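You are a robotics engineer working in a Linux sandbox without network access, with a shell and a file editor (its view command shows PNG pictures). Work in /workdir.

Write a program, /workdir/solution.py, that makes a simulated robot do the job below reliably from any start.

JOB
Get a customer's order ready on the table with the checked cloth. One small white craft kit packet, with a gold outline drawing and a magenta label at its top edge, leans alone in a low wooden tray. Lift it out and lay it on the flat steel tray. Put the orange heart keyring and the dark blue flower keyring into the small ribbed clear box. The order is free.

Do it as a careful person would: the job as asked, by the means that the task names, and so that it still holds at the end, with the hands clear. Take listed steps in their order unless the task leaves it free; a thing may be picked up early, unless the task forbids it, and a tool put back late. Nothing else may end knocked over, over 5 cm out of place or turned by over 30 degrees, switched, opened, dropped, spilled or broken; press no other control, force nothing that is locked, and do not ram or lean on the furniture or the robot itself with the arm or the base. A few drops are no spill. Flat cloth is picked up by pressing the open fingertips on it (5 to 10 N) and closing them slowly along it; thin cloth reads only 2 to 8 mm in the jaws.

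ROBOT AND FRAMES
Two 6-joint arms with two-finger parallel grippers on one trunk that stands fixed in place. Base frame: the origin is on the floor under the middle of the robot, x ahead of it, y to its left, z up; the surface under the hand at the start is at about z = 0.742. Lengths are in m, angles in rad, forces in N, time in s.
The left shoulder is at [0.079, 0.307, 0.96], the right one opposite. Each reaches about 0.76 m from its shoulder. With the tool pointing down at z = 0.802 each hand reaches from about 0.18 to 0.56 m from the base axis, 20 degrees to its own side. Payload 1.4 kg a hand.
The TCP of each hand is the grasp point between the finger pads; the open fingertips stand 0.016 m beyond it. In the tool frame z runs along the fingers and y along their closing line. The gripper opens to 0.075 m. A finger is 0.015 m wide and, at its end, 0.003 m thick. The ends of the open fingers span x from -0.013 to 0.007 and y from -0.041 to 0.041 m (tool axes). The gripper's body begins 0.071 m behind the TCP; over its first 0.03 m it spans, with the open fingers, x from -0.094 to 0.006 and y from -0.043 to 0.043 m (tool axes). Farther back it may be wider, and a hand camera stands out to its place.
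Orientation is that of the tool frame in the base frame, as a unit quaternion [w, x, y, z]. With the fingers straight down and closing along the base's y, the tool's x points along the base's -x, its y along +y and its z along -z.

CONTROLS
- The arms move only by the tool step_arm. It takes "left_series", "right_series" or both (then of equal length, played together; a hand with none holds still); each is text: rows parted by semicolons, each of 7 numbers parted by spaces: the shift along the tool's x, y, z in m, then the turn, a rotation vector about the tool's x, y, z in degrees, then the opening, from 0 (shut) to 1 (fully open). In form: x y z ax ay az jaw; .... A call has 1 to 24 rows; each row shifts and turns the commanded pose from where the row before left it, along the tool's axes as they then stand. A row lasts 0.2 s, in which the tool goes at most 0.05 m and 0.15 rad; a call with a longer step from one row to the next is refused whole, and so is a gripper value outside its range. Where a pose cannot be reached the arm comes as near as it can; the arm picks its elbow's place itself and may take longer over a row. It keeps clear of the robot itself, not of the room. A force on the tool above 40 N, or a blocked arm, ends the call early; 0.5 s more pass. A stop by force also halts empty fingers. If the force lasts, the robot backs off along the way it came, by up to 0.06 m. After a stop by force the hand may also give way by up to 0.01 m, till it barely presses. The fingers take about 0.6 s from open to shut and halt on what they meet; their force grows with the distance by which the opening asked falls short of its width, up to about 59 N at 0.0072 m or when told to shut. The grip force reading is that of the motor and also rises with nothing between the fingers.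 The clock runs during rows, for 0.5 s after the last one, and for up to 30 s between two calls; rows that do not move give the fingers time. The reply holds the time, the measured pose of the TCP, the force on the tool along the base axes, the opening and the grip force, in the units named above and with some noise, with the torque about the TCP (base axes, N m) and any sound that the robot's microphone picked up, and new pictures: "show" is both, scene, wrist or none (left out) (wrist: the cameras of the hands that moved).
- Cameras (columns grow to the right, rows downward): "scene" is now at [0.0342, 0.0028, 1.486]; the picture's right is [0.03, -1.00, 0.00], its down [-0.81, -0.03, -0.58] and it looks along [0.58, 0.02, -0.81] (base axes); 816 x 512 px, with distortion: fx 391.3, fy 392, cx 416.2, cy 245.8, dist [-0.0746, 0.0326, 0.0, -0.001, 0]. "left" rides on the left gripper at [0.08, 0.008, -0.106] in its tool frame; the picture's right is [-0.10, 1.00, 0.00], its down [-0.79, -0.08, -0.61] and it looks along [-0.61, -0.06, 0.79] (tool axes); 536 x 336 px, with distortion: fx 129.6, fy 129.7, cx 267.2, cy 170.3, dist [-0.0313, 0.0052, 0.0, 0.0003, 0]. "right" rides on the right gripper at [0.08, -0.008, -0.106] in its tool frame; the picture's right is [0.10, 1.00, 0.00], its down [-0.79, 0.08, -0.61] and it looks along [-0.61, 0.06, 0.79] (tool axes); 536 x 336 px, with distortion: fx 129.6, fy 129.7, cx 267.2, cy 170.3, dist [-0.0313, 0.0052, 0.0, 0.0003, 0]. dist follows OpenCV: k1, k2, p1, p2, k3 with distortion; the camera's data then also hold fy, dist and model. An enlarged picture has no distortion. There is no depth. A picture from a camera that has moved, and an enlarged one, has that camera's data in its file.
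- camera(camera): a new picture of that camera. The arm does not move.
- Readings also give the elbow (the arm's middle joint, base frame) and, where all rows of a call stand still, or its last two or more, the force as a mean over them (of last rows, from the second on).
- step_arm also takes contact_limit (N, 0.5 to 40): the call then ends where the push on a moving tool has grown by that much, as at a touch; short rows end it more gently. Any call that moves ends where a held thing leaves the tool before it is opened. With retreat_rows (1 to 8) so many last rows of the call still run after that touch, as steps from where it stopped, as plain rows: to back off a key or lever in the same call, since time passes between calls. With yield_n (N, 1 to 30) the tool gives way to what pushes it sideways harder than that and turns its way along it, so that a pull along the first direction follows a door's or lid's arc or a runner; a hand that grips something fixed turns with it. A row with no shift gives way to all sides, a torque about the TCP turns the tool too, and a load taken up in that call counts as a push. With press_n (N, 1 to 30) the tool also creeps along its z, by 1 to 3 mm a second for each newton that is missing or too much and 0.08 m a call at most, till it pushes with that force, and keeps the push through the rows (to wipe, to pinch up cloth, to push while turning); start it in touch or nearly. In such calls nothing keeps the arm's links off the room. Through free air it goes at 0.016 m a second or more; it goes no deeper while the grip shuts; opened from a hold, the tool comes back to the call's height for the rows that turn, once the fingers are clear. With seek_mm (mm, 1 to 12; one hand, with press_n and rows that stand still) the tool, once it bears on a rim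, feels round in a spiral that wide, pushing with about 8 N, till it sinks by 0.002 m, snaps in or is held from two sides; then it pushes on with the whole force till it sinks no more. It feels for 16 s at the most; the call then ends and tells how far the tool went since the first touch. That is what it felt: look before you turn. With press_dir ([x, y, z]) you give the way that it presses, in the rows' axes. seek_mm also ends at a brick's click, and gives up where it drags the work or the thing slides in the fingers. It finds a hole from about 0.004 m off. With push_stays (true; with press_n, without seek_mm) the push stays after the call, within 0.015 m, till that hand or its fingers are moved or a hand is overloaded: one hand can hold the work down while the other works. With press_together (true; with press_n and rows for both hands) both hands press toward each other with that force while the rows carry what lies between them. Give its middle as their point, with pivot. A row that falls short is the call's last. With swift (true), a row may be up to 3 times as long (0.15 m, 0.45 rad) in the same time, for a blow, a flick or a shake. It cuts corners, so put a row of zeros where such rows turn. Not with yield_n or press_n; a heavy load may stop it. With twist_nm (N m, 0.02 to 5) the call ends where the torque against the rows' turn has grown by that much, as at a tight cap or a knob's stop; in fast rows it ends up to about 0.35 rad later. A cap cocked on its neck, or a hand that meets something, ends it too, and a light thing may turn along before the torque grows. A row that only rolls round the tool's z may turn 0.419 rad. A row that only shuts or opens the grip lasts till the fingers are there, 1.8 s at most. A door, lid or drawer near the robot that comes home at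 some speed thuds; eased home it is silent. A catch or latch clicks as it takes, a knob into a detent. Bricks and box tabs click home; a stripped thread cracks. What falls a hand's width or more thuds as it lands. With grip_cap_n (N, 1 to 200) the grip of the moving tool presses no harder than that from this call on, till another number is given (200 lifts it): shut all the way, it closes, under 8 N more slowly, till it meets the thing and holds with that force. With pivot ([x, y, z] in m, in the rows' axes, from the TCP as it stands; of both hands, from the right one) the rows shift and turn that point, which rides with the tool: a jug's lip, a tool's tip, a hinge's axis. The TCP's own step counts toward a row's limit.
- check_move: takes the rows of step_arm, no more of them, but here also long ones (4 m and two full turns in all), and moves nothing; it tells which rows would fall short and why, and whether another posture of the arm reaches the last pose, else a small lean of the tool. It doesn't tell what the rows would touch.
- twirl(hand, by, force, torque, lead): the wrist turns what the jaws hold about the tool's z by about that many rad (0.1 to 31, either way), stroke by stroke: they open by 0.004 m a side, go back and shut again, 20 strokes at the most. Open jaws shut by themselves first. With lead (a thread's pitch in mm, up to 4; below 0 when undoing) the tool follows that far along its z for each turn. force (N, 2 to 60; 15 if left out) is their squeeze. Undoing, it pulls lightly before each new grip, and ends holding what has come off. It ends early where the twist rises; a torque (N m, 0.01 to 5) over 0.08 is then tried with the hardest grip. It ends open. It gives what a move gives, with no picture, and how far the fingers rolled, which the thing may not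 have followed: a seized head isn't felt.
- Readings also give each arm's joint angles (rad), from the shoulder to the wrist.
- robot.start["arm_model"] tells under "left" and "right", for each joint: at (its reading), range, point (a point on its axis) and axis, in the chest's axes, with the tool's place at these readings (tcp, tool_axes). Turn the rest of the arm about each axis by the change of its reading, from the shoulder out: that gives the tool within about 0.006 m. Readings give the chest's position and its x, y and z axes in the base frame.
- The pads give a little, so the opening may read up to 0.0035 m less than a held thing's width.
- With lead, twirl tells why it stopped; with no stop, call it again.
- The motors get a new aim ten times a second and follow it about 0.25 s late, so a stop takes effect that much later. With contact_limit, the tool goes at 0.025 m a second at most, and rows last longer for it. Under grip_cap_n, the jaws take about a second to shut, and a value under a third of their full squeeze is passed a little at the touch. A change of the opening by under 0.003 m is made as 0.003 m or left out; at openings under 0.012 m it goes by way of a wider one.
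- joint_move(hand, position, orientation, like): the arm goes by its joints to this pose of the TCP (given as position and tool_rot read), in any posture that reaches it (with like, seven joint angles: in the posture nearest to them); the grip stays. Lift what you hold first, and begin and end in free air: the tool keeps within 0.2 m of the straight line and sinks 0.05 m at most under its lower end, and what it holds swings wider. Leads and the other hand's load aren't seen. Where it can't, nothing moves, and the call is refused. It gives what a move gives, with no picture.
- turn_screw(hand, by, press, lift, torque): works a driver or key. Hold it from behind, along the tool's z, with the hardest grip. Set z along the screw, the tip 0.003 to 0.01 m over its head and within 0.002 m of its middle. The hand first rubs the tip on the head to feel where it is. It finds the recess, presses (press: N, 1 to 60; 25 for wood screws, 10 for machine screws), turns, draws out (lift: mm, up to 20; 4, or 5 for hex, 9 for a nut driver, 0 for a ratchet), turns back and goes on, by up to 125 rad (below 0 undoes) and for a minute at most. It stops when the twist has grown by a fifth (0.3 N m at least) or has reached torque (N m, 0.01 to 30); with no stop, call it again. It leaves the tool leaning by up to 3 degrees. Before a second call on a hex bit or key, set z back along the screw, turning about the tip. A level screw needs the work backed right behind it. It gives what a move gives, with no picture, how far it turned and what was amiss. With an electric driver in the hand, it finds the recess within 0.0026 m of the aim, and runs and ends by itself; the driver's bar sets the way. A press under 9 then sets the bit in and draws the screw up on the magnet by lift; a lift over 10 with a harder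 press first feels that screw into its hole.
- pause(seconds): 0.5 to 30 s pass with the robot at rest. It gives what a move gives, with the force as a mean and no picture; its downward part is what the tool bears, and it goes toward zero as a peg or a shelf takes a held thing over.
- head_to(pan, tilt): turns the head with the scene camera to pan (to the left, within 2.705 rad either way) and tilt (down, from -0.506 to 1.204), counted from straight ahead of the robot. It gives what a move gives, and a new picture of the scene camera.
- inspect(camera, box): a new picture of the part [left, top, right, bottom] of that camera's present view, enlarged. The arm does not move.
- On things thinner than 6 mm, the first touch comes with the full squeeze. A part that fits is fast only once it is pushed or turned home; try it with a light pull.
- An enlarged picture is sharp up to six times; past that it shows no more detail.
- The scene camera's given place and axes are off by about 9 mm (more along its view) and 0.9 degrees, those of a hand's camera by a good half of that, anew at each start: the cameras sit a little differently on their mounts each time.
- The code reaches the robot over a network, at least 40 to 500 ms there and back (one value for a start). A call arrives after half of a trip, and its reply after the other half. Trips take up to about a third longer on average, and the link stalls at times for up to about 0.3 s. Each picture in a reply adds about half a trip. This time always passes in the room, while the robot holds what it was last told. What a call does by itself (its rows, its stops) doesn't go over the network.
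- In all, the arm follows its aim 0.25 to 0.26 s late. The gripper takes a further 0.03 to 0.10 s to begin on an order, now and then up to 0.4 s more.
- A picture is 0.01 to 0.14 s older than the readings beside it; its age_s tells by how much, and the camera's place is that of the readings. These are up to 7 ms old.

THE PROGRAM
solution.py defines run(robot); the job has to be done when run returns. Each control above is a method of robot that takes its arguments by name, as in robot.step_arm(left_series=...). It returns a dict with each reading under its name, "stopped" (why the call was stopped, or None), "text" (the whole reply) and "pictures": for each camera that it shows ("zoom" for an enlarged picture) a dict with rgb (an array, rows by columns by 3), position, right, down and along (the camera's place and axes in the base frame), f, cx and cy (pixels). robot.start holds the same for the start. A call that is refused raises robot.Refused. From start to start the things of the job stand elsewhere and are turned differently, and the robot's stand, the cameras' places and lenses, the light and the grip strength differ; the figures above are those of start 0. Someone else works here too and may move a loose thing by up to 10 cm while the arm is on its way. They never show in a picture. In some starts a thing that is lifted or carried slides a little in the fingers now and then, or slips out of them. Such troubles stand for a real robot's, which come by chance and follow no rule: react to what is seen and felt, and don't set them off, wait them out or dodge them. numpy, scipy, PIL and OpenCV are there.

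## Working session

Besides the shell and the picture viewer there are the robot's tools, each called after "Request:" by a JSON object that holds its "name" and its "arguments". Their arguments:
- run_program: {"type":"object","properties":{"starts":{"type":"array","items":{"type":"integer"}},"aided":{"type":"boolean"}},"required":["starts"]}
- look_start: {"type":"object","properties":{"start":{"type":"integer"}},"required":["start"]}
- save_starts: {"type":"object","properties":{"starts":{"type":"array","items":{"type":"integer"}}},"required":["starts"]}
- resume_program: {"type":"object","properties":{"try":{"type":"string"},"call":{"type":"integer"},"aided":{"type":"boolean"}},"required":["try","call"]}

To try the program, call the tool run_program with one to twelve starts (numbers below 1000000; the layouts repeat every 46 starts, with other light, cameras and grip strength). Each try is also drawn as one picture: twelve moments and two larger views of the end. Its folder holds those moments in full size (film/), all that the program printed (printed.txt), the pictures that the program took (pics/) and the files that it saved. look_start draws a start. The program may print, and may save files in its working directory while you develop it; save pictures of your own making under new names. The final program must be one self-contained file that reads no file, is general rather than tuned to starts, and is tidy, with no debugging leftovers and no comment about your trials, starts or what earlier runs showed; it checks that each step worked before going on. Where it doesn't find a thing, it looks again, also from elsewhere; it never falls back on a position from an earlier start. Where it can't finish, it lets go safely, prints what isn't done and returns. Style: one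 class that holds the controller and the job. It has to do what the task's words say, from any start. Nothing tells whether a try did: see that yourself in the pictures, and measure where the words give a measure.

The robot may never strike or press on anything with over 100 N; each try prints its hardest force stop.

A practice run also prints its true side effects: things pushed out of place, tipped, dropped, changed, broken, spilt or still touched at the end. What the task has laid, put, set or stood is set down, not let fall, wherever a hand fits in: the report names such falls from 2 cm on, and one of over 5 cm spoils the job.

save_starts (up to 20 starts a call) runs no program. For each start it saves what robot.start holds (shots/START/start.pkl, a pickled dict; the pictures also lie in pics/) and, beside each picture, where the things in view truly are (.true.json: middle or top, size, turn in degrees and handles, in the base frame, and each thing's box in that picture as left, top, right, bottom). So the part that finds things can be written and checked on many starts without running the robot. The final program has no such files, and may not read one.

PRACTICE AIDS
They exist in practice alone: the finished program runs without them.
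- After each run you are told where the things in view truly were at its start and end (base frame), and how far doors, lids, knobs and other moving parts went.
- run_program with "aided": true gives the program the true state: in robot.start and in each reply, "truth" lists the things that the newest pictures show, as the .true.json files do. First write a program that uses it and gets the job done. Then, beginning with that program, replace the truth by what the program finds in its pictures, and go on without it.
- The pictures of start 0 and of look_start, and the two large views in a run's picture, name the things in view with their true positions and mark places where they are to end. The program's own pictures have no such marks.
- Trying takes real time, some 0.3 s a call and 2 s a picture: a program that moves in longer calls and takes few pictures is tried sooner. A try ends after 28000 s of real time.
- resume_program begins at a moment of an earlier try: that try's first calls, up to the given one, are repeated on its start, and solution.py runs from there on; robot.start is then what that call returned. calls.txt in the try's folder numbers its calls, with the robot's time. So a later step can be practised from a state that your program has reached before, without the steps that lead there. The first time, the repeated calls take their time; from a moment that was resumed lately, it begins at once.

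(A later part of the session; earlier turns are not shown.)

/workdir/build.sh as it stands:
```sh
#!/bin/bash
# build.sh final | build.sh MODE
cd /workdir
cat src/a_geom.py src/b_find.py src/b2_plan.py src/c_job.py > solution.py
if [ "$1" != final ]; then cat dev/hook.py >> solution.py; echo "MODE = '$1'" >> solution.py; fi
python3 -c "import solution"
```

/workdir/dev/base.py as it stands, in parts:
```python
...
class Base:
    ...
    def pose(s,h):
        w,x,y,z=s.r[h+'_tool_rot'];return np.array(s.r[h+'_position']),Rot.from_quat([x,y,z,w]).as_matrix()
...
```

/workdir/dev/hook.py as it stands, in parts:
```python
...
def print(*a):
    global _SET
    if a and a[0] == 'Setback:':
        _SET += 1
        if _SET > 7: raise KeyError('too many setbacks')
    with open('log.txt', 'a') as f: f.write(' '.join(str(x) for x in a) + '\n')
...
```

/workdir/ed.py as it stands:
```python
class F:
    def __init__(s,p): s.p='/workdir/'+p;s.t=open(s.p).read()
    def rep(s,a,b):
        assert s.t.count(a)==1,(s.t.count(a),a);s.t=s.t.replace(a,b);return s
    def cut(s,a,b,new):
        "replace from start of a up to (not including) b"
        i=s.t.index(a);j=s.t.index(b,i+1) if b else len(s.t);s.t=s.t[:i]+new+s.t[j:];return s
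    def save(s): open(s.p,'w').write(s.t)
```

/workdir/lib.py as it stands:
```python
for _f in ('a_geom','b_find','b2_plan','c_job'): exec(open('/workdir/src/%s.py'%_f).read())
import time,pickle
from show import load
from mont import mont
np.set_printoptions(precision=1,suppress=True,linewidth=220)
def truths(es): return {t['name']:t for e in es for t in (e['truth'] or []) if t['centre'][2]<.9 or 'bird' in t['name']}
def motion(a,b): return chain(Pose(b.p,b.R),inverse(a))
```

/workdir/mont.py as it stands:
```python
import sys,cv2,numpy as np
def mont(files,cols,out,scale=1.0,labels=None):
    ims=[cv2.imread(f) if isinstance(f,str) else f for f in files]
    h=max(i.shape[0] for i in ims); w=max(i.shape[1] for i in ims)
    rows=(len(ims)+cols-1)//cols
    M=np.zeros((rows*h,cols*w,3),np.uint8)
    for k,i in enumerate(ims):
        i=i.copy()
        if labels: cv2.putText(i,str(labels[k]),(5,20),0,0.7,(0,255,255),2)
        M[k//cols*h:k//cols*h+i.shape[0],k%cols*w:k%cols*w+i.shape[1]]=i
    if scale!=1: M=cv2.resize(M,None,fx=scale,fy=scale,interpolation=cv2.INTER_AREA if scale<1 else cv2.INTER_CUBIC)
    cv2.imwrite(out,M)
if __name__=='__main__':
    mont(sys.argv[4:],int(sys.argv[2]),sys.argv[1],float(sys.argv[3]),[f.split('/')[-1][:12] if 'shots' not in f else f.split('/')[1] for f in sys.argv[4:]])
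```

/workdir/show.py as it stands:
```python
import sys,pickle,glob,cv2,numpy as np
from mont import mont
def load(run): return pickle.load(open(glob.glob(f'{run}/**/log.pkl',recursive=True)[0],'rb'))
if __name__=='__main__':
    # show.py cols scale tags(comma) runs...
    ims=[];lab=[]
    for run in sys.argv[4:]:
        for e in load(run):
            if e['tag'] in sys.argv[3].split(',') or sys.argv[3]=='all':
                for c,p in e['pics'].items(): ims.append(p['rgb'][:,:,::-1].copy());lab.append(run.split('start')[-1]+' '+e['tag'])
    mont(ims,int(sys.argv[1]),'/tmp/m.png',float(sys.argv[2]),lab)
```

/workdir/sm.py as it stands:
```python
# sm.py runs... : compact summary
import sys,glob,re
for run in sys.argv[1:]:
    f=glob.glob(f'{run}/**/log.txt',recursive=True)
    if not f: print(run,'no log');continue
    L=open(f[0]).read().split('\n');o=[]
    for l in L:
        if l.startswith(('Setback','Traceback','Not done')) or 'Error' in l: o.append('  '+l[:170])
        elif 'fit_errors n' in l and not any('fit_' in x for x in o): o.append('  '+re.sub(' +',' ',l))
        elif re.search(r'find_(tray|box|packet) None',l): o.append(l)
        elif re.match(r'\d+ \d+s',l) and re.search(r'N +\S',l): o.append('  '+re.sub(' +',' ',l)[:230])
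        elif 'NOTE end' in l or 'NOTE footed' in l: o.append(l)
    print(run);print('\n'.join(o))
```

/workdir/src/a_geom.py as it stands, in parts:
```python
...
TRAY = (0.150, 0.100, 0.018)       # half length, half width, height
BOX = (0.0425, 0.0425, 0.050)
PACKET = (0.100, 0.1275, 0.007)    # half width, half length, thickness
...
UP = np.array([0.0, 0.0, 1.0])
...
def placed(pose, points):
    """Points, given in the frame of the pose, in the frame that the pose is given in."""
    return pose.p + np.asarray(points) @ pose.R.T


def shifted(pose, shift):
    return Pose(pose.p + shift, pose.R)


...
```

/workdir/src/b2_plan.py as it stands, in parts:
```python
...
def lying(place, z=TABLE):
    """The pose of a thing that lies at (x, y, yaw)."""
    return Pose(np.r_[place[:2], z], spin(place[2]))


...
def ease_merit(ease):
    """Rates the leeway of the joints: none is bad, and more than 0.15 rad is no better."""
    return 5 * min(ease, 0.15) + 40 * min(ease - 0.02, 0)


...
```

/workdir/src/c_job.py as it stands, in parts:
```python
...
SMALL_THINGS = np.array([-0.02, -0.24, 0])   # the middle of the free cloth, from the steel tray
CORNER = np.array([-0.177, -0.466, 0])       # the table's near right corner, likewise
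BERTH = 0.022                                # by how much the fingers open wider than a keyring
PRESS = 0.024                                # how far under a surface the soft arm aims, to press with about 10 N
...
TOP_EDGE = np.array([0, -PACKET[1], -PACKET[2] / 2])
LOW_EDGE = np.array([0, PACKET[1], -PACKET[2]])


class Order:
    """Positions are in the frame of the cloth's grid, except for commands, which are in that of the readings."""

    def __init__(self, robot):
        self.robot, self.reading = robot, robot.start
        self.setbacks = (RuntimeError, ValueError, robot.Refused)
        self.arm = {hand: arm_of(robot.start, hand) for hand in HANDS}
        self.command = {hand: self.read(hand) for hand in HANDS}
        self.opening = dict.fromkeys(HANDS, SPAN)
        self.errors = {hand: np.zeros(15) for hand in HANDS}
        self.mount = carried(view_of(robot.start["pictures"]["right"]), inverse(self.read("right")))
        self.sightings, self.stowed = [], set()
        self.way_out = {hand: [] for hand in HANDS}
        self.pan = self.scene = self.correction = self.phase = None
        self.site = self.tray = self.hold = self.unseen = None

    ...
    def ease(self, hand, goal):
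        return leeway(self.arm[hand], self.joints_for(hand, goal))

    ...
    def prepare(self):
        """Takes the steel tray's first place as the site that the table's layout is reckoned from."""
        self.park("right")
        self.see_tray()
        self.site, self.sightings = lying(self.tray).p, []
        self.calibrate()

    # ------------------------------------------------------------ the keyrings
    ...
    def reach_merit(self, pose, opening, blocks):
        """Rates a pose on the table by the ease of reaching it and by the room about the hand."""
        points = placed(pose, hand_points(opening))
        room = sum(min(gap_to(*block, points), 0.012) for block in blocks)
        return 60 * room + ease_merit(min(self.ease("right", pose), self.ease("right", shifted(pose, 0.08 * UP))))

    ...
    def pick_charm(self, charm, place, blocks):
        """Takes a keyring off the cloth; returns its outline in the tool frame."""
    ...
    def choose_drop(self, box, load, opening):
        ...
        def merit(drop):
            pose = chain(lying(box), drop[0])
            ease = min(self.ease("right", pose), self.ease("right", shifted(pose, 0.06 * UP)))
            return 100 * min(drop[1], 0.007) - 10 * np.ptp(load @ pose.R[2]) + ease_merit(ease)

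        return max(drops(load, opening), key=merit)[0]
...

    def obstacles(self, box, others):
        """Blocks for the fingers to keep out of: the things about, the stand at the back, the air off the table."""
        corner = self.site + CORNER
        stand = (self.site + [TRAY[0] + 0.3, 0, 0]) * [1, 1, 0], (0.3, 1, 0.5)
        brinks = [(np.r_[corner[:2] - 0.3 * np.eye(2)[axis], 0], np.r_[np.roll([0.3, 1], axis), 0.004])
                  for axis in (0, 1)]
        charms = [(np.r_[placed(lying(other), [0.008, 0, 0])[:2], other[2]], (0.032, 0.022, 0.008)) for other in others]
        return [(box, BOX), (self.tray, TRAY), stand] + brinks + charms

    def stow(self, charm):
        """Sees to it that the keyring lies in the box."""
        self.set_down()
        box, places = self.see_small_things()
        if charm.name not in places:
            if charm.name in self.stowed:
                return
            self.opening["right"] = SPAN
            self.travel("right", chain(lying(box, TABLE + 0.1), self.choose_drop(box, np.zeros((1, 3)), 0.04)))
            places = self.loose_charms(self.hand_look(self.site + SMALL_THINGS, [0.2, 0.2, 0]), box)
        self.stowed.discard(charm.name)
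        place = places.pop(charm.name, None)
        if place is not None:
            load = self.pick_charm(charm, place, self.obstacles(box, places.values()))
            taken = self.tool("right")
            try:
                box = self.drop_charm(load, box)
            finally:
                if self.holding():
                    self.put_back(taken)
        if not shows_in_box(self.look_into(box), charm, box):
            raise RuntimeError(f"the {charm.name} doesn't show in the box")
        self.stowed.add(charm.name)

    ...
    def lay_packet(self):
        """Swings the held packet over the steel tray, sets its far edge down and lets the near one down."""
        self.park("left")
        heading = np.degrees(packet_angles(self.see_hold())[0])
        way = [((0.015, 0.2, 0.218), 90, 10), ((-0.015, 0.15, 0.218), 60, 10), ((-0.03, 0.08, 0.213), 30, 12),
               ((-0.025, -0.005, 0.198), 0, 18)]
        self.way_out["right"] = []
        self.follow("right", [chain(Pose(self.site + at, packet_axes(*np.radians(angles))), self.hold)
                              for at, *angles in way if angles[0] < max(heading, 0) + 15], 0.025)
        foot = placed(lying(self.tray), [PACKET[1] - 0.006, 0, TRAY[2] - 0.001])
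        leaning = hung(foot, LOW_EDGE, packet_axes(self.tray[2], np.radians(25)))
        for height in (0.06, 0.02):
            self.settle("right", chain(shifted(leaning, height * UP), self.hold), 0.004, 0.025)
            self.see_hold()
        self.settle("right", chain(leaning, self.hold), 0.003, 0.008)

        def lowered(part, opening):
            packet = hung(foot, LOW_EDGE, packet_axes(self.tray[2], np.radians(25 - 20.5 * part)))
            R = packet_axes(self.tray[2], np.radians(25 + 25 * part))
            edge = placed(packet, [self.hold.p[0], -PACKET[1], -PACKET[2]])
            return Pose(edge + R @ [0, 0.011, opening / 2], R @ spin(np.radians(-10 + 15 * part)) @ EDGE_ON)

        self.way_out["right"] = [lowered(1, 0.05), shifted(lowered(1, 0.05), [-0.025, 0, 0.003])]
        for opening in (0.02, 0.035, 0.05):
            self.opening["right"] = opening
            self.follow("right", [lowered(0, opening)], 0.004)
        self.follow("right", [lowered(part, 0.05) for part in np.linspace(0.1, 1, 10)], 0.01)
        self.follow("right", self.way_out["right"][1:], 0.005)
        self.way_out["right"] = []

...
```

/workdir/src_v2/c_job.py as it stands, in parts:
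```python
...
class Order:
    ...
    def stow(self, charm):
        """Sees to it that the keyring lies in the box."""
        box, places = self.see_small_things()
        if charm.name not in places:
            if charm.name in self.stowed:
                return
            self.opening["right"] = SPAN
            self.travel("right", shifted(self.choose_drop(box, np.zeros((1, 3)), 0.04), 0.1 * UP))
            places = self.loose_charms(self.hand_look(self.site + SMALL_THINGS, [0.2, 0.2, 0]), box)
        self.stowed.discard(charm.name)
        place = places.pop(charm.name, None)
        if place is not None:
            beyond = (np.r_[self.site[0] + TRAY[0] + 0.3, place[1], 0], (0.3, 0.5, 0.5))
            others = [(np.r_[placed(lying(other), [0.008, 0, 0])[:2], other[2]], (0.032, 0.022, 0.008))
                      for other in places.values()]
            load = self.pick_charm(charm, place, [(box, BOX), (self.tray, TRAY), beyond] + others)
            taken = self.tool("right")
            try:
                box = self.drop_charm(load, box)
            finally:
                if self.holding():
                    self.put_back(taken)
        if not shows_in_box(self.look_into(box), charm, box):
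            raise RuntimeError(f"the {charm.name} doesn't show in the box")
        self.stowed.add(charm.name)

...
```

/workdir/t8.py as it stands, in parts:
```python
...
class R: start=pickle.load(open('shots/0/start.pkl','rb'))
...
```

View /workdir/runs/022_start104/film.png

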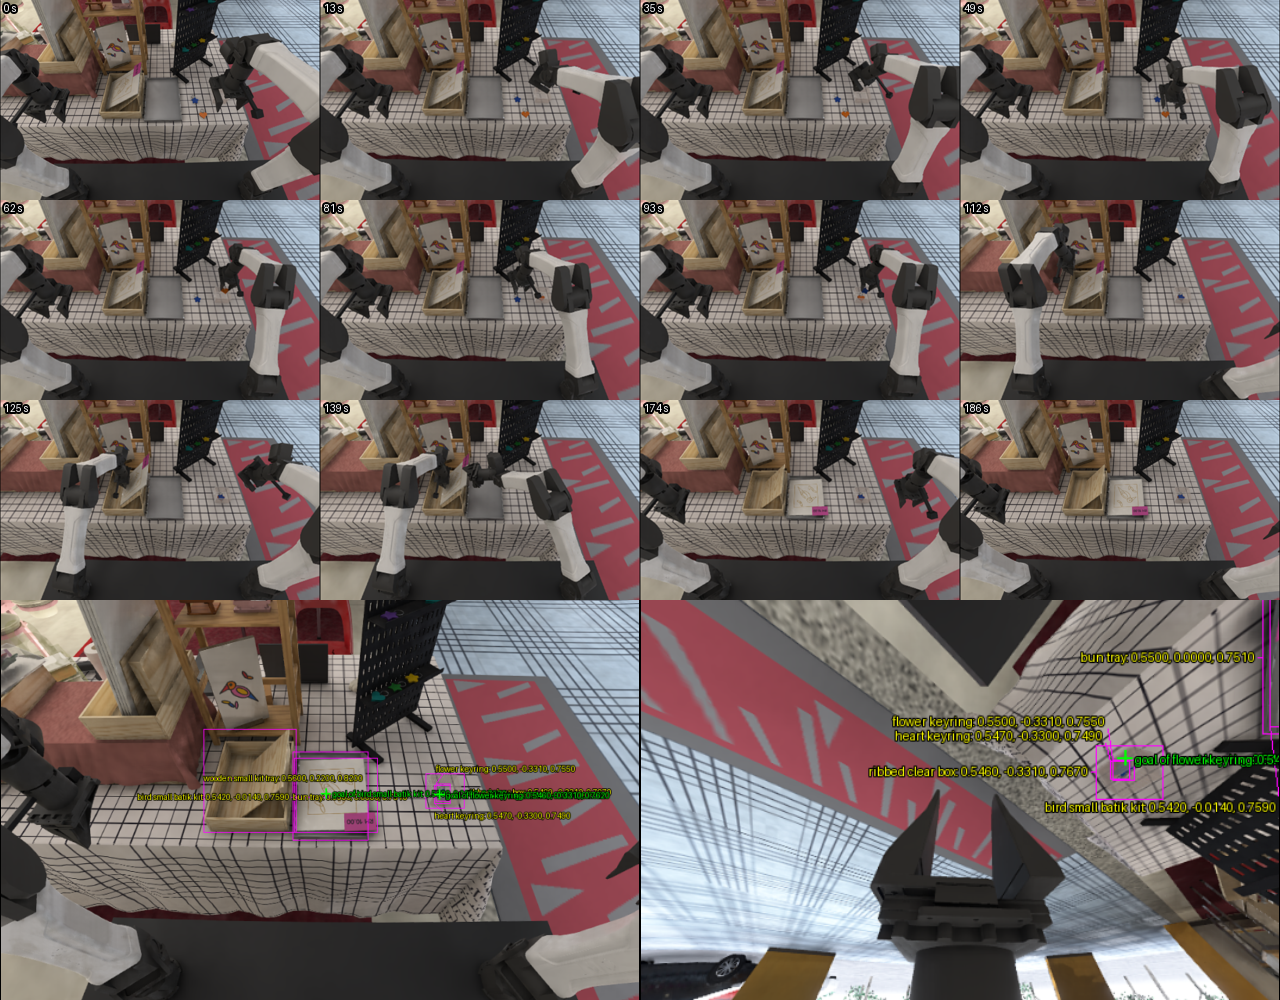

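```bash
cd /workdir && ls runs/022_start104/film | tail -5; ls start0/pics; python3 - <<'EOF'
import cv2,glob
from lib import *
es=load('runs/022_start104'); e=es[-1]
for t in e['truth']: print(t)
a=e['pics']['zoom']['rgb'][:,:,::-1]; b=load('runs/022_start102')[-1]['pics']['zoom']['rgb'][:,:,::-1]
mont([a.copy(),b.copy()],2,'/tmp/m.png',1)
EOF
```

```text
07_112s.png
08_125s.png
09_139s.png
10_174s.png
11_186s.png
000_left.json
000_left.png
000_right.json
000_right.png
000_scene.json
000_scene.png
{'name': 'bird small batik kit', 'centre': [0.542, -0.014, 0.759], 'size': [0.218, 0.255, 0.007], 'yaw': 90.0, 'tilt': 4, 'foot_top_z': [0.748, 0.769]}
{'name': 'bun tray', 'centre': [0.55, 0.0, 0.751], 'size': [0.3, 0.2, 0.018], 'yaw': 180.0, 'tilt': 0, 'foot_top_z': [0.742, 0.76]}
{'name': 'heart keyring', 'centre': [0.547, -0.33, 0.749], 'size': [0.044, 0.065, 0.007], 'yaw': -94.0, 'tilt': 1, 'foot_top_z': [0.745, 0.753]}
{'name': 'ribbed clear box', 'centre': [0.546, -0.331, 0.767], 'size': [0.085, 0.085, 0.05], 'yaw': 178.0, 'tilt': 0, 'foot_top_z': [0.742, 0.792]}
{'name': 'flower keyring', 'centre': [0.55, -0.331, 0.755], 'size': [0.04, 0.063, 0.007], 'yaw': -96.0, 'tilt': 1, 'foot_top_z': [0.751, 0.759]}
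{'name': 'wooden small kit tray', 'centre': [0.56, 0.22, 0.82], 'size': [0.28, 0.215, 0.156], 'yaw': 180.0, 'tilt': 0, 'foot_top_z': [0.742, 0.898]}
```

View /tmp/m.png

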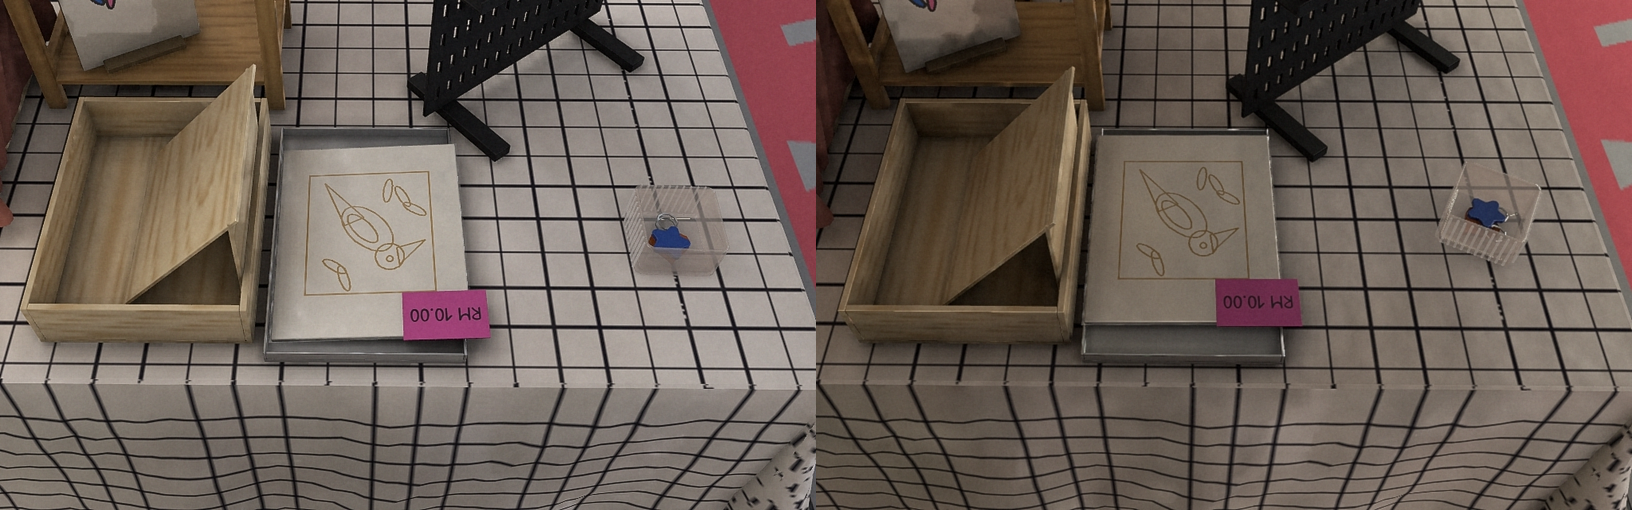

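```bash
cd /workdir && cat > /tmp/e5.py <<'EOF'
from ed import F
f=F('src/c_job.py')
f.rep('''CORNER = np.array([-0.177, -0.466, 0])       # the table's near right corner, likewise
''','')
f.rep('''LOW_EDGE = np.array([0, PACKET[1], -PACKET[2]])
''','''LOW_EDGE = np.array([0, PACKET[1], -PACKET[2]])
# Blocks that the fingers keep out of, each with its middle from the steel tray and its size:
# the stands at the back, and the air off the table's near edge and off its right edge.
BOUNDS = [((0.45, 0), (0.3, 1, 0.5)), ((-0.477, 0), (0.3, 1, 0.004)), ((0, -0.766), (1, 0.3, 0.004))]
''')
f.rep('(RuntimeError, ValueError, robot.Refused)','(RuntimeError, ValueError, cv2.error, robot.Refused)')
f.rep('self.site = self.tray = self.hold','self.site = self.bounds = self.tray = self.hold')
f.rep('''        self.site, self.sightings = lying(self.tray).p, []
''','''        self.site, self.sightings = lying(self.tray).p, []
        self.bounds = [(np.r_[self.site[:2] + middle, 0], size) for middle, size in BOUNDS]
''')
f.cut('    def obstacles(','    def stow(','')
f.rep('''            load = self.pick_charm(charm, place, self.obstacles(box, places.values()))
''','''            others = [(np.r_[placed(lying(other), [0.008, 0, 0])[:2], other[2]], (0.032, 0.022, 0.008))
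                      for other in places.values()]
            load = self.pick_charm(charm, place, [(box, BOX), (self.tray, TRAY)] + others + self.bounds)
''')
f.rep('''            ease = min(self.ease("right", pose), self.ease("right", shifted(pose, 0.06 * UP)))
            return 100 * min(drop[1], 0.007) - 10 * np.ptp(load @ pose.R[2]) + ease_merit(ease)
''','''            fit = 100 * min(drop[1], 0.007) - 10 * np.ptp(load @ pose.R[2])
            return fit + self.reach_merit(pose, opening, self.bounds)
''')
f.rep('[PACKET[1] - 0.006, 0, TRAY[2] - 0.001]','[PACKET[1] - 0.006, 0.002, TRAY[2] - 0.001]')
f.save()
EOF
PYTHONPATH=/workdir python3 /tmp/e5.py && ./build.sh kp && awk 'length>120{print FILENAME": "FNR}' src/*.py
```

```text
(no output)
```

Request:
{"name": "run_program", "arguments": {"starts": [105,106,107,108,109,110,112,113,114,117,118,119], "aided": true}}

```text
start 105: the program ran to its end; ended at 207 s after 115 calls; force stops 0; side effects: none; picture: runs/023_start105/film.png
truly, at the start (base frame, m): bird small batik kit middle [0.479, 0.217, 0.827], turned 180.0 degrees; bun tray middle [0.45, 0.0, 0.751], turned 180.0 degrees; heart keyring middle [0.314, -0.272, 0.745], turned -22.0 degrees; ribbed clear box middle [0.437, -0.333, 0.767], turned -131.0 degrees; flower keyring middle [0.493, -0.198, 0.745], turned 33.0 degrees; wooden small kit tray middle [0.46, 0.22, 0.82], turned 180.0 degrees; wooden big kit tray middle [0.635, 0.515, 1.03], turned 180.0 degrees; heart keyring middle [0.638, -0.136, 0.949], turned -141.0 degrees; fish large batik kit middle [0.635, 0.477, 1.106], turned 180.0 degrees; flower large batik kit middle [0.635, 0.469, 1.111], turned 180.0 degrees; butterfly large batik kit middle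 [0.635, 0.486, 1.104], turned 180.0 degrees; turtle large batik kit middle [0.635, 0.46, 1.119], turned 180.0 degrees; star keyring middle [0.685, -0.194, 0.949], turned -141.0 degrees; star keyring middle [0.639, -0.138, 1.169], turned -141.0 degrees; pegboard stand middle [0.706, -0.205, 1.06], turned 129.0 degrees; flower keyring middle [0.728, -0.25, 0.949], turned -141.0 degrees
truly, at the end (base frame, m): bird small batik kit middle [0.455, -0.009, 0.764], turned 90.0 degrees; bun tray middle [0.45, 0.0, 0.751], turned 180.0 degrees; heart keyring middle [0.436, -0.328, 0.749], turned -91.0 degrees; ribbed clear box middle [0.437, -0.333, 0.767], turned -131.0 degrees; flower keyring middle [0.436, -0.333, 0.756], turned -130.0 degrees; wooden big kit tray middle [0.635, 0.515, 1.03], turned 180.0 degrees; wooden small kit tray middle [0.46, 0.22, 0.82], turned 180.0 degrees; butterfly large batik kit middle [0.635, 0.486, 1.104], turned 180.0 degrees; fish large batik kit middle [0.635, 0.477, 1.106], turned 180.0 degrees; flower large batik kit middle [0.635, 0.469, 1.111], turned 180.0 degrees; turtle large batik kit middle [0.635, 0.46, 1.119], turned 180.0 degrees

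start 106: the program ran to its end; ended at 200 s after 115 calls; force stops 0; side effects: none; picture: runs/023_start106/film.png
truly, at the start (base frame, m): bird small batik kit middle [0.579, 0.217, 0.827], turned 180.0 degrees; bun tray middle [0.55, 0.0, 0.751], turned 180.0 degrees; heart keyring middle [0.426, -0.189, 0.745], turned -107.0 degrees; ribbed clear box middle [0.45, -0.279, 0.767], turned -83.0 degrees; flower keyring middle [0.573, -0.149, 0.745], turned 160.0 degrees; wooden small kit tray middle [0.56, 0.22, 0.82], turned 180.0 degrees; heart keyring middle [0.738, -0.136, 0.949], turned -141.0 degrees
truly, at the end (base frame, m): bird small batik kit middle [0.557, -0.003, 0.761], turned 91.0 degrees; bun tray middle [0.55, 0.0, 0.751], turned 180.0 degrees; heart keyring middle [0.454, -0.283, 0.749], turned 140.0 degrees; ribbed clear box middle [0.45, -0.28, 0.767], turned -83.0 degrees; flower keyring middle [0.452, -0.281, 0.756], turned 99.0 degrees; wooden small kit tray middle [0.56, 0.22, 0.82], turned 180.0 degrees

start 107: the program ran to its end; ended at 178 s after 114 calls; force stops 0; side effects: none; picture: runs/023_start107/film.png
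truly, at the start (base frame, m): bird small batik kit middle [0.53, 0.317, 0.827], turned 180.0 degrees; bun tray middle [0.5, 0.1, 0.751], turned 180.0 degrees; heart keyring middle [0.389, -0.097, 0.745], turned -72.0 degrees; ribbed clear box middle [0.468, -0.258, 0.767], turned 109.0 degrees; flower keyring middle [0.528, -0.102, 0.745], turned -108.0 degrees; wooden small kit tray middle [0.51, 0.32, 0.82], turned 180.0 degrees; heart keyring middle [0.688, -0.036, 0.949], turned -141.0 degrees; star keyring middle [0.735, -0.094, 0.949], turned -141.0 degrees; star keyring middle [0.689, -0.038, 1.169], turned -141.0 degrees; wooden big kit tray middle [0.685, 0.615, 1.03], turned 180.0 degrees; turtle large batik kit middle [0.685, 0.56, 1.119], turned 180.0 degrees; flower large batik kit middle [0.685, 0.569, 1.111], turned 180.0 degrees
truly, at the end (base frame, m): bird small batik kit middle [0.508, 0.093, 0.764], turned 90.0 degrees; bun tray middle [0.499, 0.1, 0.751], turned 180.0 degrees; heart keyring middle [0.467, -0.26, 0.749], turned -70.0 degrees; ribbed clear box middle [0.468, -0.258, 0.767], turned 109.0 degrees; flower keyring middle [0.47, -0.258, 0.755], turned -67.0 degrees; wooden small kit tray middle [0.51, 0.318, 0.82], turned -180.0 degrees

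start 108: the program ran to its end; ended at 183 s after 115 calls; force stops 0; side effects: none; picture: runs/023_start108/film.png
truly, at the start (base frame, m): bird small batik kit middle [0.58, 0.267, 0.827], turned 180.0 degrees; bun tray middle [0.55, 0.05, 0.751], turned 180.0 degrees; heart keyring middle [0.417, -0.154, 0.745], turned 46.0 degrees; ribbed clear box middle [0.503, -0.297, 0.767], turned -67.0 degrees; flower keyring middle [0.577, -0.117, 0.745], turned -107.0 degrees; wooden small kit tray middle [0.56, 0.27, 0.82], turned 180.0 degrees
truly, at the end (base frame, m): bird small batik kit middle [0.551, 0.047, 0.761], turned 91.0 degrees; bun tray middle [0.55, 0.05, 0.751], turned 180.0 degrees; heart keyring middle [0.497, -0.302, 0.749], turned 112.0 degrees; ribbed clear box middle [0.5, -0.298, 0.767], turned -68.0 degrees; flower keyring middle [0.503, -0.306, 0.756], turned -106.0 degrees; wooden small kit tray middle [0.56, 0.27, 0.82], turned 180.0 degrees

start 109: the program ran to its end; ended at 224 s after 127 calls; force stops 0; side effects: none; picture: runs/023_start109/film.png
truly, at the start (base frame, m): bird small batik kit middle [0.479, 0.217, 0.827], turned 180.0 degrees; bun tray middle [0.45, 0.0, 0.751], turned 180.0 degrees; heart keyring middle [0.317, -0.204, 0.745], turned -161.0 degrees; ribbed clear box middle [0.425, -0.351, 0.767], turned 117.0 degrees; flower keyring middle [0.478, -0.184, 0.745], turned -17.0 degrees; wooden small kit tray middle [0.46, 0.22, 0.82], turned 180.0 degrees; wooden big kit tray middle [0.635, 0.515, 1.03], turned 180.0 degrees; heart keyring middle [0.638, -0.136, 0.949], turned -141.0 degrees; star keyring middle [0.685, -0.194, 0.949], turned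 -141.0 degrees; fish large batik kit middle [0.635, 0.477, 1.106], turned 180.0 degrees; flower large batik kit middle [0.635, 0.469, 1.111], turned 180.0 degrees; butterfly large batik kit middle [0.635, 0.486, 1.104], turned 180.0 degrees; turtle large batik kit middle [0.635, 0.46, 1.119], turned 180.0 degrees; star keyring middle [0.639, -0.138, 1.169], turned -141.0 degrees; flower keyring middle [0.728, -0.25, 0.949], turned -141.0 degrees; pegboard stand middle [0.706, -0.205, 1.06], turned 129.0 degrees
truly, at the end (base frame, m): bird small batik kit middle [0.456, -0.009, 0.764], turned 90.0 degrees; bun tray middle [0.45, 0.0, 0.751], turned 180.0 degrees; heart keyring middle [0.422, -0.355, 0.749], turned -98.0 degrees; ribbed clear box middle [0.425, -0.351, 0.767], turned 117.0 degrees; flower keyring middle [0.428, -0.35, 0.755], turned -64.0 degrees; wooden big kit tray middle [0.635, 0.515, 1.03], turned 180.0 degrees; wooden small kit tray middle [0.46, 0.22, 0.82], turned 180.0 degrees; butterfly large batik kit middle [0.635, 0.486, 1.104], turned 180.0 degrees; fish large batik kit middle [0.635, 0.477, 1.106], turned 180.0 degrees; flower large batik kit middle [0.635, 0.469, 1.111], turned 180.0 degrees; turtle large batik kit middle [0.635, 0.46, 1.119], turned 180.0 degrees

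start 110: the program ran to its end; ended at 58 s after 37 calls; force stops 0; side effects: none; picture: runs/023_start110/film.png
truly, at the start (base frame, m): bird small batik kit middle [0.53, 0.267, 0.827], turned 180.0 degrees; bun tray middle [0.5, 0.05, 0.751], turned 180.0 degrees; heart keyring middle [0.368, -0.133, 0.745], turned 98.0 degrees; ribbed clear box middle [0.515, -0.278, 0.767], turned -17.0 degrees; flower keyring middle [0.454, -0.107, 0.745], turned -126.0 degrees; wooden small kit tray middle [0.51, 0.27, 0.82], turned 180.0 degrees; heart keyring middle [0.688, -0.086, 0.949], turned -141.0 degrees; wooden big kit tray middle [0.685, 0.565, 1.03], turned 180.0 degrees; flower large batik kit middle [0.685, 0.519, 1.111], turned 180.0 degrees; fish large batik kit middle [0.685, 0.527, 1.106], turned 180.0 degrees; turtle large batik kit middle [0.685, 0.51, 1.119], turned 180.0 degrees; butterfly large batik kit middle [0.685, 0.536, 1.104], turned 180.0 degrees; star keyring middle [0.689, -0.088, 1.169], turned -141.0 degrees; star keyring middle [0.735, -0.144, 0.949], turned -141.0 degrees
truly, at the end (base frame, m): bird small batik kit middle [0.53, 0.267, 0.827], turned 180.0 degrees; bun tray middle [0.5, 0.05, 0.751], turned 180.0 degrees; heart keyring middle [0.368, -0.133, 0.745], turned 98.0 degrees; ribbed clear box middle [0.515, -0.278, 0.767], turned -17.0 degrees; flower keyring middle [0.454, -0.107, 0.745], turned -126.0 degrees; wooden small kit tray middle [0.51, 0.27, 0.82], turned 180.0 degrees; wooden big kit tray middle [0.685, 0.565, 1.03], turned 180.0 degrees; flower large batik kit middle [0.685, 0.519, 1.111], turned 180.0 degrees; fish large batik kit middle [0.685, 0.527, 1.106], turned 180.0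 degrees; turtle large batik kit middle [0.685, 0.51, 1.119], turned 180.0 degrees; butterfly large batik kit middle [0.685, 0.536, 1.104], turned 180.0 degrees

start 112: the program ran to its end; ended at 212 s after 115 calls; force stops 0; side effects: none; picture: runs/023_start112/film.png
truly, at the start (base frame, m): bird small batik kit middle [0.53, 0.317, 0.827], turned 180.0 degrees; bun tray middle [0.5, 0.1, 0.751], turned 180.0 degrees; heart keyring middle [0.369, -0.066, 0.745], turned -86.0 degrees; ribbed clear box middle [0.416, -0.234, 0.767], turned -26.0 degrees; flower keyring middle [0.509, -0.081, 0.745], turned -84.0 degrees; wooden small kit tray middle [0.51, 0.32, 0.82], turned 180.0 degrees; heart keyring middle [0.688, -0.036, 0.949], turned -141.0 degrees; star keyring middle [0.735, -0.094, 0.949], turned -141.0 degrees; star keyring middle [0.689, -0.038, 1.169], turned -141.0 degrees; wooden big kit tray middle [0.685, 0.615, 1.03], turned 180.0 degrees
truly, at the end (base frame, m): bird small batik kit middle [0.505, 0.097, 0.761], turned 91.0 degrees; bun tray middle [0.5, 0.1, 0.751], turned 180.0 degrees; heart keyring middle [0.416, -0.233, 0.749], turned -116.0 degrees; ribbed clear box middle [0.416, -0.234, 0.767], turned -26.0 degrees; flower keyring middle [0.415, -0.234, 0.756], turned -116.0 degrees; wooden small kit tray middle [0.51, 0.32, 0.82], turned 180.0 degrees; wooden big kit tray middle [0.685, 0.615, 1.03], turned 180.0 degrees

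start 113: the program ran to its end; ended at 254 s after 122 calls; force stops 0; side effects: none; picture: runs/023_start113/film.png
truly, at the start (base frame, m): bird small batik kit middle [0.58, 0.267, 0.827], turned 180.0 degrees; bun tray middle [0.55, 0.05, 0.751], turned 180.0 degrees; heart keyring middle [0.472, -0.129, 0.745], turned 52.0 degrees; ribbed clear box middle [0.531, -0.282, 0.767], turned -173.0 degrees; flower keyring middle [0.6, -0.146, 0.745], turned -96.0 degrees; wooden small kit tray middle [0.56, 0.27, 0.82], turned 180.0 degrees
truly, at the end (base frame, m): bird small batik kit middle [0.559, 0.048, 0.761], turned 90.0 degrees; bun tray middle [0.549, 0.05, 0.751], turned 180.0 degrees; heart keyring middle [0.534, -0.287, 0.749], turned 177.0 degrees; ribbed clear box middle [0.532, -0.281, 0.767], turned -174.0 degrees; flower keyring middle [0.536, -0.28, 0.756], turned -85.0 degrees; wooden small kit tray middle [0.56, 0.27, 0.82], turned 180.0 degrees

start 114: the program ran to its end; ended at 210 s after 114 calls; force stops 0; side effects: none; picture: runs/023_start114/film.png
truly, at the start (base frame, m): bird small batik kit middle [0.53, 0.267, 0.827], turned 180.0 degrees; bun tray middle [0.5, 0.05, 0.751], turned 180.0 degrees; heart keyring middle [0.388, -0.271, 0.745], turned 46.0 degrees; ribbed clear box middle [0.524, -0.213, 0.767], turned -80.0 degrees; flower keyring middle [0.553, -0.111, 0.745], turned -158.0 degrees; wooden small kit tray middle [0.51, 0.27, 0.82], turned 180.0 degrees; heart keyring middle [0.688, -0.086, 0.949], turned -141.0 degrees; star keyring middle [0.735, -0.144, 0.949], turned -141.0 degrees; star keyring middle [0.689, -0.088, 1.169], turned -141.0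 degrees; wooden big kit tray middle [0.685, 0.565, 1.03], turned 180.0 degrees; flower keyring middle [0.778, -0.2, 0.949], turned -141.0 degrees; pegboard stand middle [0.756, -0.155, 1.06], turned 129.0 degrees; flower large batik kit middle [0.685, 0.519, 1.111], turned 180.0 degrees; fish large batik kit middle [0.685, 0.527, 1.106], turned 180.0 degrees; turtle large batik kit middle [0.685, 0.51, 1.119], turned 180.0 degrees; butterfly large batik kit middle [0.685, 0.536, 1.104], turned 180.0 degrees
truly, at the end (base frame, m): bird small batik kit middle [0.509, 0.045, 0.761], turned 90.0 degrees; bun tray middle [0.5, 0.05, 0.751], turned 180.0 degrees; heart keyring middle [0.522, -0.219, 0.749], turned -178.0 degrees; ribbed clear box middle [0.524, -0.214, 0.767], turned -80.0 degrees; flower keyring middle [0.519, -0.22, 0.756], turned 138.0 degrees; wooden small kit tray middle [0.51, 0.27, 0.82], turned 180.0 degrees; wooden big kit tray middle [0.685, 0.565, 1.03], turned 180.0 degrees; fish large batik kit middle [0.685, 0.527, 1.106], turned 180.0 degrees; butterfly large batik kit middle [0.685, 0.536, 1.104], turned 180.0 degrees; flower large batik kit middle [0.685, 0.519, 1.111], turned 180.0 degrees; turtle large batik kit middle [0.685, 0.51, 1.119], turned 180.0 degrees

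start 117: the program ran to its end; ended at 205 s after 118 calls; force stops 0; side effects: none; picture: runs/023_start117/film.png
truly, at the start (base frame, m): bird small batik kit middle [0.53, 0.267, 0.827], turned 180.0 degrees; bun tray middle [0.5, 0.05, 0.751], turned 180.0 degrees; heart keyring middle [0.397, -0.1, 0.745], turned 66.0 degrees; ribbed clear box middle [0.496, -0.271, 0.767], turned -70.0 degrees; flower keyring middle [0.536, -0.106, 0.745], turned -161.0 degrees; wooden small kit tray middle [0.51, 0.27, 0.82], turned 180.0 degrees; heart keyring middle [0.688, -0.086, 0.949], turned -141.0 degrees; wooden big kit tray middle [0.685, 0.565, 1.03], turned 180.0 degrees; star keyring middle [0.689, -0.088, 1.169], turned -141.0 degrees; flower large batik kit middle [0.685, 0.519, 1.111], turned 180.0 degrees; fish large batik kit middle [0.685, 0.527, 1.106], turned 180.0 degrees; butterfly large batik kit middle [0.685, 0.536, 1.104], turned 180.0 degrees; turtle large batik kit middle [0.685, 0.51, 1.119], turned 180.0 degrees; star keyring middle [0.735, -0.144, 0.949], turned -141.0 degrees
truly, at the end (base frame, m): bird small batik kit middle [0.503, 0.044, 0.764], turned 90.0 degrees; bun tray middle [0.499, 0.05, 0.751], turned 180.0 degrees; heart keyring middle [0.497, -0.276, 0.749], turned -156.0 degrees; ribbed clear box middle [0.496, -0.272, 0.767], turned -70.0 degrees; flower keyring middle [0.49, -0.277, 0.756], turned 146.0 degrees; wooden small kit tray middle [0.51, 0.269, 0.82], turned 180.0 degrees; wooden big kit tray middle [0.685, 0.565, 1.03], turned 180.0 degrees; fish large batik kit middle [0.685, 0.527, 1.106], turned 180.0 degrees; butterfly large batik kit middle [0.685, 0.536, 1.104], turned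 180.0 degrees; flower large batik kit middle [0.685, 0.519, 1.111], turned 180.0 degrees; turtle large batik kit middle [0.685, 0.51, 1.119], turned 180.0 degrees

start 118: the program ran to its end; ended at 183 s after 117 calls; force stops 0; side effects: none; picture: runs/023_start118/film.png
truly, at the start (base frame, m): bird small batik kit middle [0.53, 0.317, 0.827], turned 180.0 degrees; bun tray middle [0.5, 0.1, 0.751], turned 180.0 degrees; heart keyring middle [0.412, -0.061, 0.745], turned 83.0 degrees; ribbed clear box middle [0.533, -0.22, 0.767], turned -5.0 degrees; flower keyring middle [0.498, -0.064, 0.745], turned 148.0 degrees; wooden small kit tray middle [0.51, 0.32, 0.82], turned 180.0 degrees; heart keyring middle [0.688, -0.036, 0.949], turned -141.0 degrees; wooden big kit tray middle [0.685, 0.615, 1.03], turned 180.0 degrees; star keyring middle [0.735, -0.094, 0.949], turned -141.0 degrees; star keyring middle [0.689, -0.038, 1.169], turned -141.0 degrees
truly, at the end (base frame, m): bird small batik kit middle [0.51, 0.091, 0.764], turned 90.0 degrees; bun tray middle [0.5, 0.1, 0.751], turned 180.0 degrees; heart keyring middle [0.534, -0.217, 0.749], turned -5.0 degrees; ribbed clear box middle [0.533, -0.221, 0.767], turned -5.0 degrees; flower keyring middle [0.529, -0.22, 0.756], turned 83.0 degrees; wooden small kit tray middle [0.51, 0.32, 0.82], turned 180.0 degrees; wooden big kit tray middle [0.685, 0.615, 1.03], turned 180.0 degrees

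start 119: the program ran to its end; ended at 150 s after 59 calls; force stops 0; side effects: none; picture: runs/023_start119/film.png
truly, at the start (base frame, m): bird small batik kit middle [0.48, 0.267, 0.827], turned 180.0 degrees; bun tray middle [0.45, 0.05, 0.751], turned 180.0 degrees; heart keyring middle [0.369, -0.131, 0.745], turned -119.0 degrees; ribbed clear box middle [0.383, -0.282, 0.767], turned 113.0 degrees; flower keyring middle [0.474, -0.107, 0.745], turned 155.0 degrees; wooden small kit tray middle [0.46, 0.27, 0.82], turned 180.0 degrees; heart keyring middle [0.638, -0.086, 0.949], turned -141.0 degrees; star keyring middle [0.685, -0.144, 0.949], turned -141.0 degrees; pegboard stand middle [0.706, -0.155, 1.06], turned 129.0 degrees; flower keyring middle [0.728, -0.2, 0.949], turned -141.0 degrees; framed drawing middle [0.7, 0.325, 0.93], turned 118.0 degrees; bamboo shelf middle [0.725, 0.295, 0.985], turned 180.0 degrees
truly, at the end (base frame, m): bird small batik kit middle [0.48, 0.267, 0.827], turned 180.0 degrees; bun tray middle [0.45, 0.05, 0.751], turned 180.0 degrees; heart keyring middle [0.369, -0.131, 0.745], turned -119.0 degrees; ribbed clear box middle [0.383, -0.282, 0.767], turned 113.0 degrees; flower keyring middle [0.474, -0.107, 0.745], turned 155.0 degrees; wooden small kit tray middle [0.46, 0.27, 0.82], turned 180.0 degrees; wooden big kit tray middle [0.635, 0.565, 1.03], turned 180.0 degrees; fish large batik kit middle [0.635, 0.527, 1.106], turned 180.0 degrees; butterfly large batik kit middle [0.635, 0.536, 1.104], turned 180.0 degrees; flower large batik kit middle [0.635, 0.519, 1.111], turned 180.0 degrees; turtle large batik kit middle [0.635, 0.51, 1.119], turned 180.0 degrees
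```

```bash
cd /workdir && python3 sm.py runs/023_* | grep -v fit_errors | cut -c1-220; grep -h LEEWAY runs/023_*/log.txt | awk '{k=$3" "$4; if(!(k in m)||$2<m[k]){m[k]=$2;l[k]=$0}; n[k]++} END{for(k in m) print n[k], l[k]}'
```

```text
runs/023_start105
   find_packet None
   NOTE end [455.  -9. 764.] 90.0 0
runs/023_start106
   NOTE end [557.  -3. 761.] 91.0 2
runs/023_start107
   NOTE end [508.  93. 764.] 90.0 0
runs/023_start108
   NOTE end [551.  47. 761.] 91.0 2
runs/023_start109
  Setback: the fingers missed the dark blue flower keyring
   find_packet None
   NOTE end [456.  -9. 764.] 90.0 0
runs/023_start110
   find_box None
  Setback: the clear box isn't in sight
   find_box None
  Setback: the clear box isn't in sight
   find_box None
  Setback: the clear box isn't in sight
   find_box None
  Setback: the clear box isn't in sight
   find_box None
  Setback: the clear box isn't in sight
   find_box None
  Setback: the clear box isn't in sight
   find_box None
  Setback: the clear box isn't in sight
   find_box None
  Traceback (most recent call last):
  RuntimeError: the clear box isn't in sight
  Traceback (most recent call last):
  KeyError: 'too many setbacks'
runs/023_start112
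   NOTE end [505.  97. 761.] 91.0 2
runs/023_start113
   NOTE end [559.  48. 761.] 90.0 2
runs/023_start114
   NOTE end [509.  45. 761.] 90.0 2
runs/023_start117
   NOTE end [503.  44. 764.] 90.0 0
runs/023_start118
   NOTE end [510.  91. 764.] 90.0 0
runs/023_start119
  7 18s follow<travel<calibrate r [433. -91.9 908.8] F [-1. -4. 2.] open 75.0 0N right hand out of reach, approached as far as the arm can: row 7 (row 7: the arm would meet the other arm; short by 0.005 m and 0.017 rad)
  Setback: the right hand was stopped: out of reach
  15 40s follow<travel<calibrate r [433.4 -93. 906.6] F [2. 4. 0.] open 75.0 0N right hand out of reach, approached as far as the arm can: row 7 (row 7: the arm would meet the other arm; short by 0.005 m and 0.017 rad)
  Setback: the right hand was stopped: out of reach
  23 62s follow<travel<calibrate r [433. -93. 909.7] F [0. 0. 3.] open 75.0 0N right hand out of reach, approached as far as the arm can: row 7 (row 7: the arm would meet the other arm; short by 0.006 m and 0.017 rad)
  Setback: the right hand was stopped: out of reach
  33 86s follow<travel<calibrate r [433.7 -91.1 910.2] F [-1. -2. 2.] open 75.0 0N right hand out of reach, approached as far as the arm can: row 7 (row 7: the arm would meet the other arm; short by 0.005 m and 0.017 rad
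  Setback: the right hand was stopped: out of reach
  43 111s follow<travel<calibrate r [434.6 -92.4 908.9] F [ 0. -1. 4.] open 75.0 0N right hand out of reach, approached as far as the arm can: row 7 (row 7: the arm would meet the other arm; short by 0.006 m and 0.017 ra
  Setback: the right hand was stopped: out of reach
  53 136s follow<travel<calibrate r [432.4 -92. 908.8] F [-0. 0. 3.] open 75.0 0N right hand out of reach, approached as far as the arm can: row 7 (row 7: the arm would meet the other arm; short by 0.006 m and 0.017 rad)
  Setback: the right hand was stopped: out of reach
  Not done: putting the orange heart keyring into the box
  Not done: putting the dark blue flower keyring into the box
  Not done: laying the packet on the steel tray
   NOTE end [480. 267. 827.] 180.0 37
```

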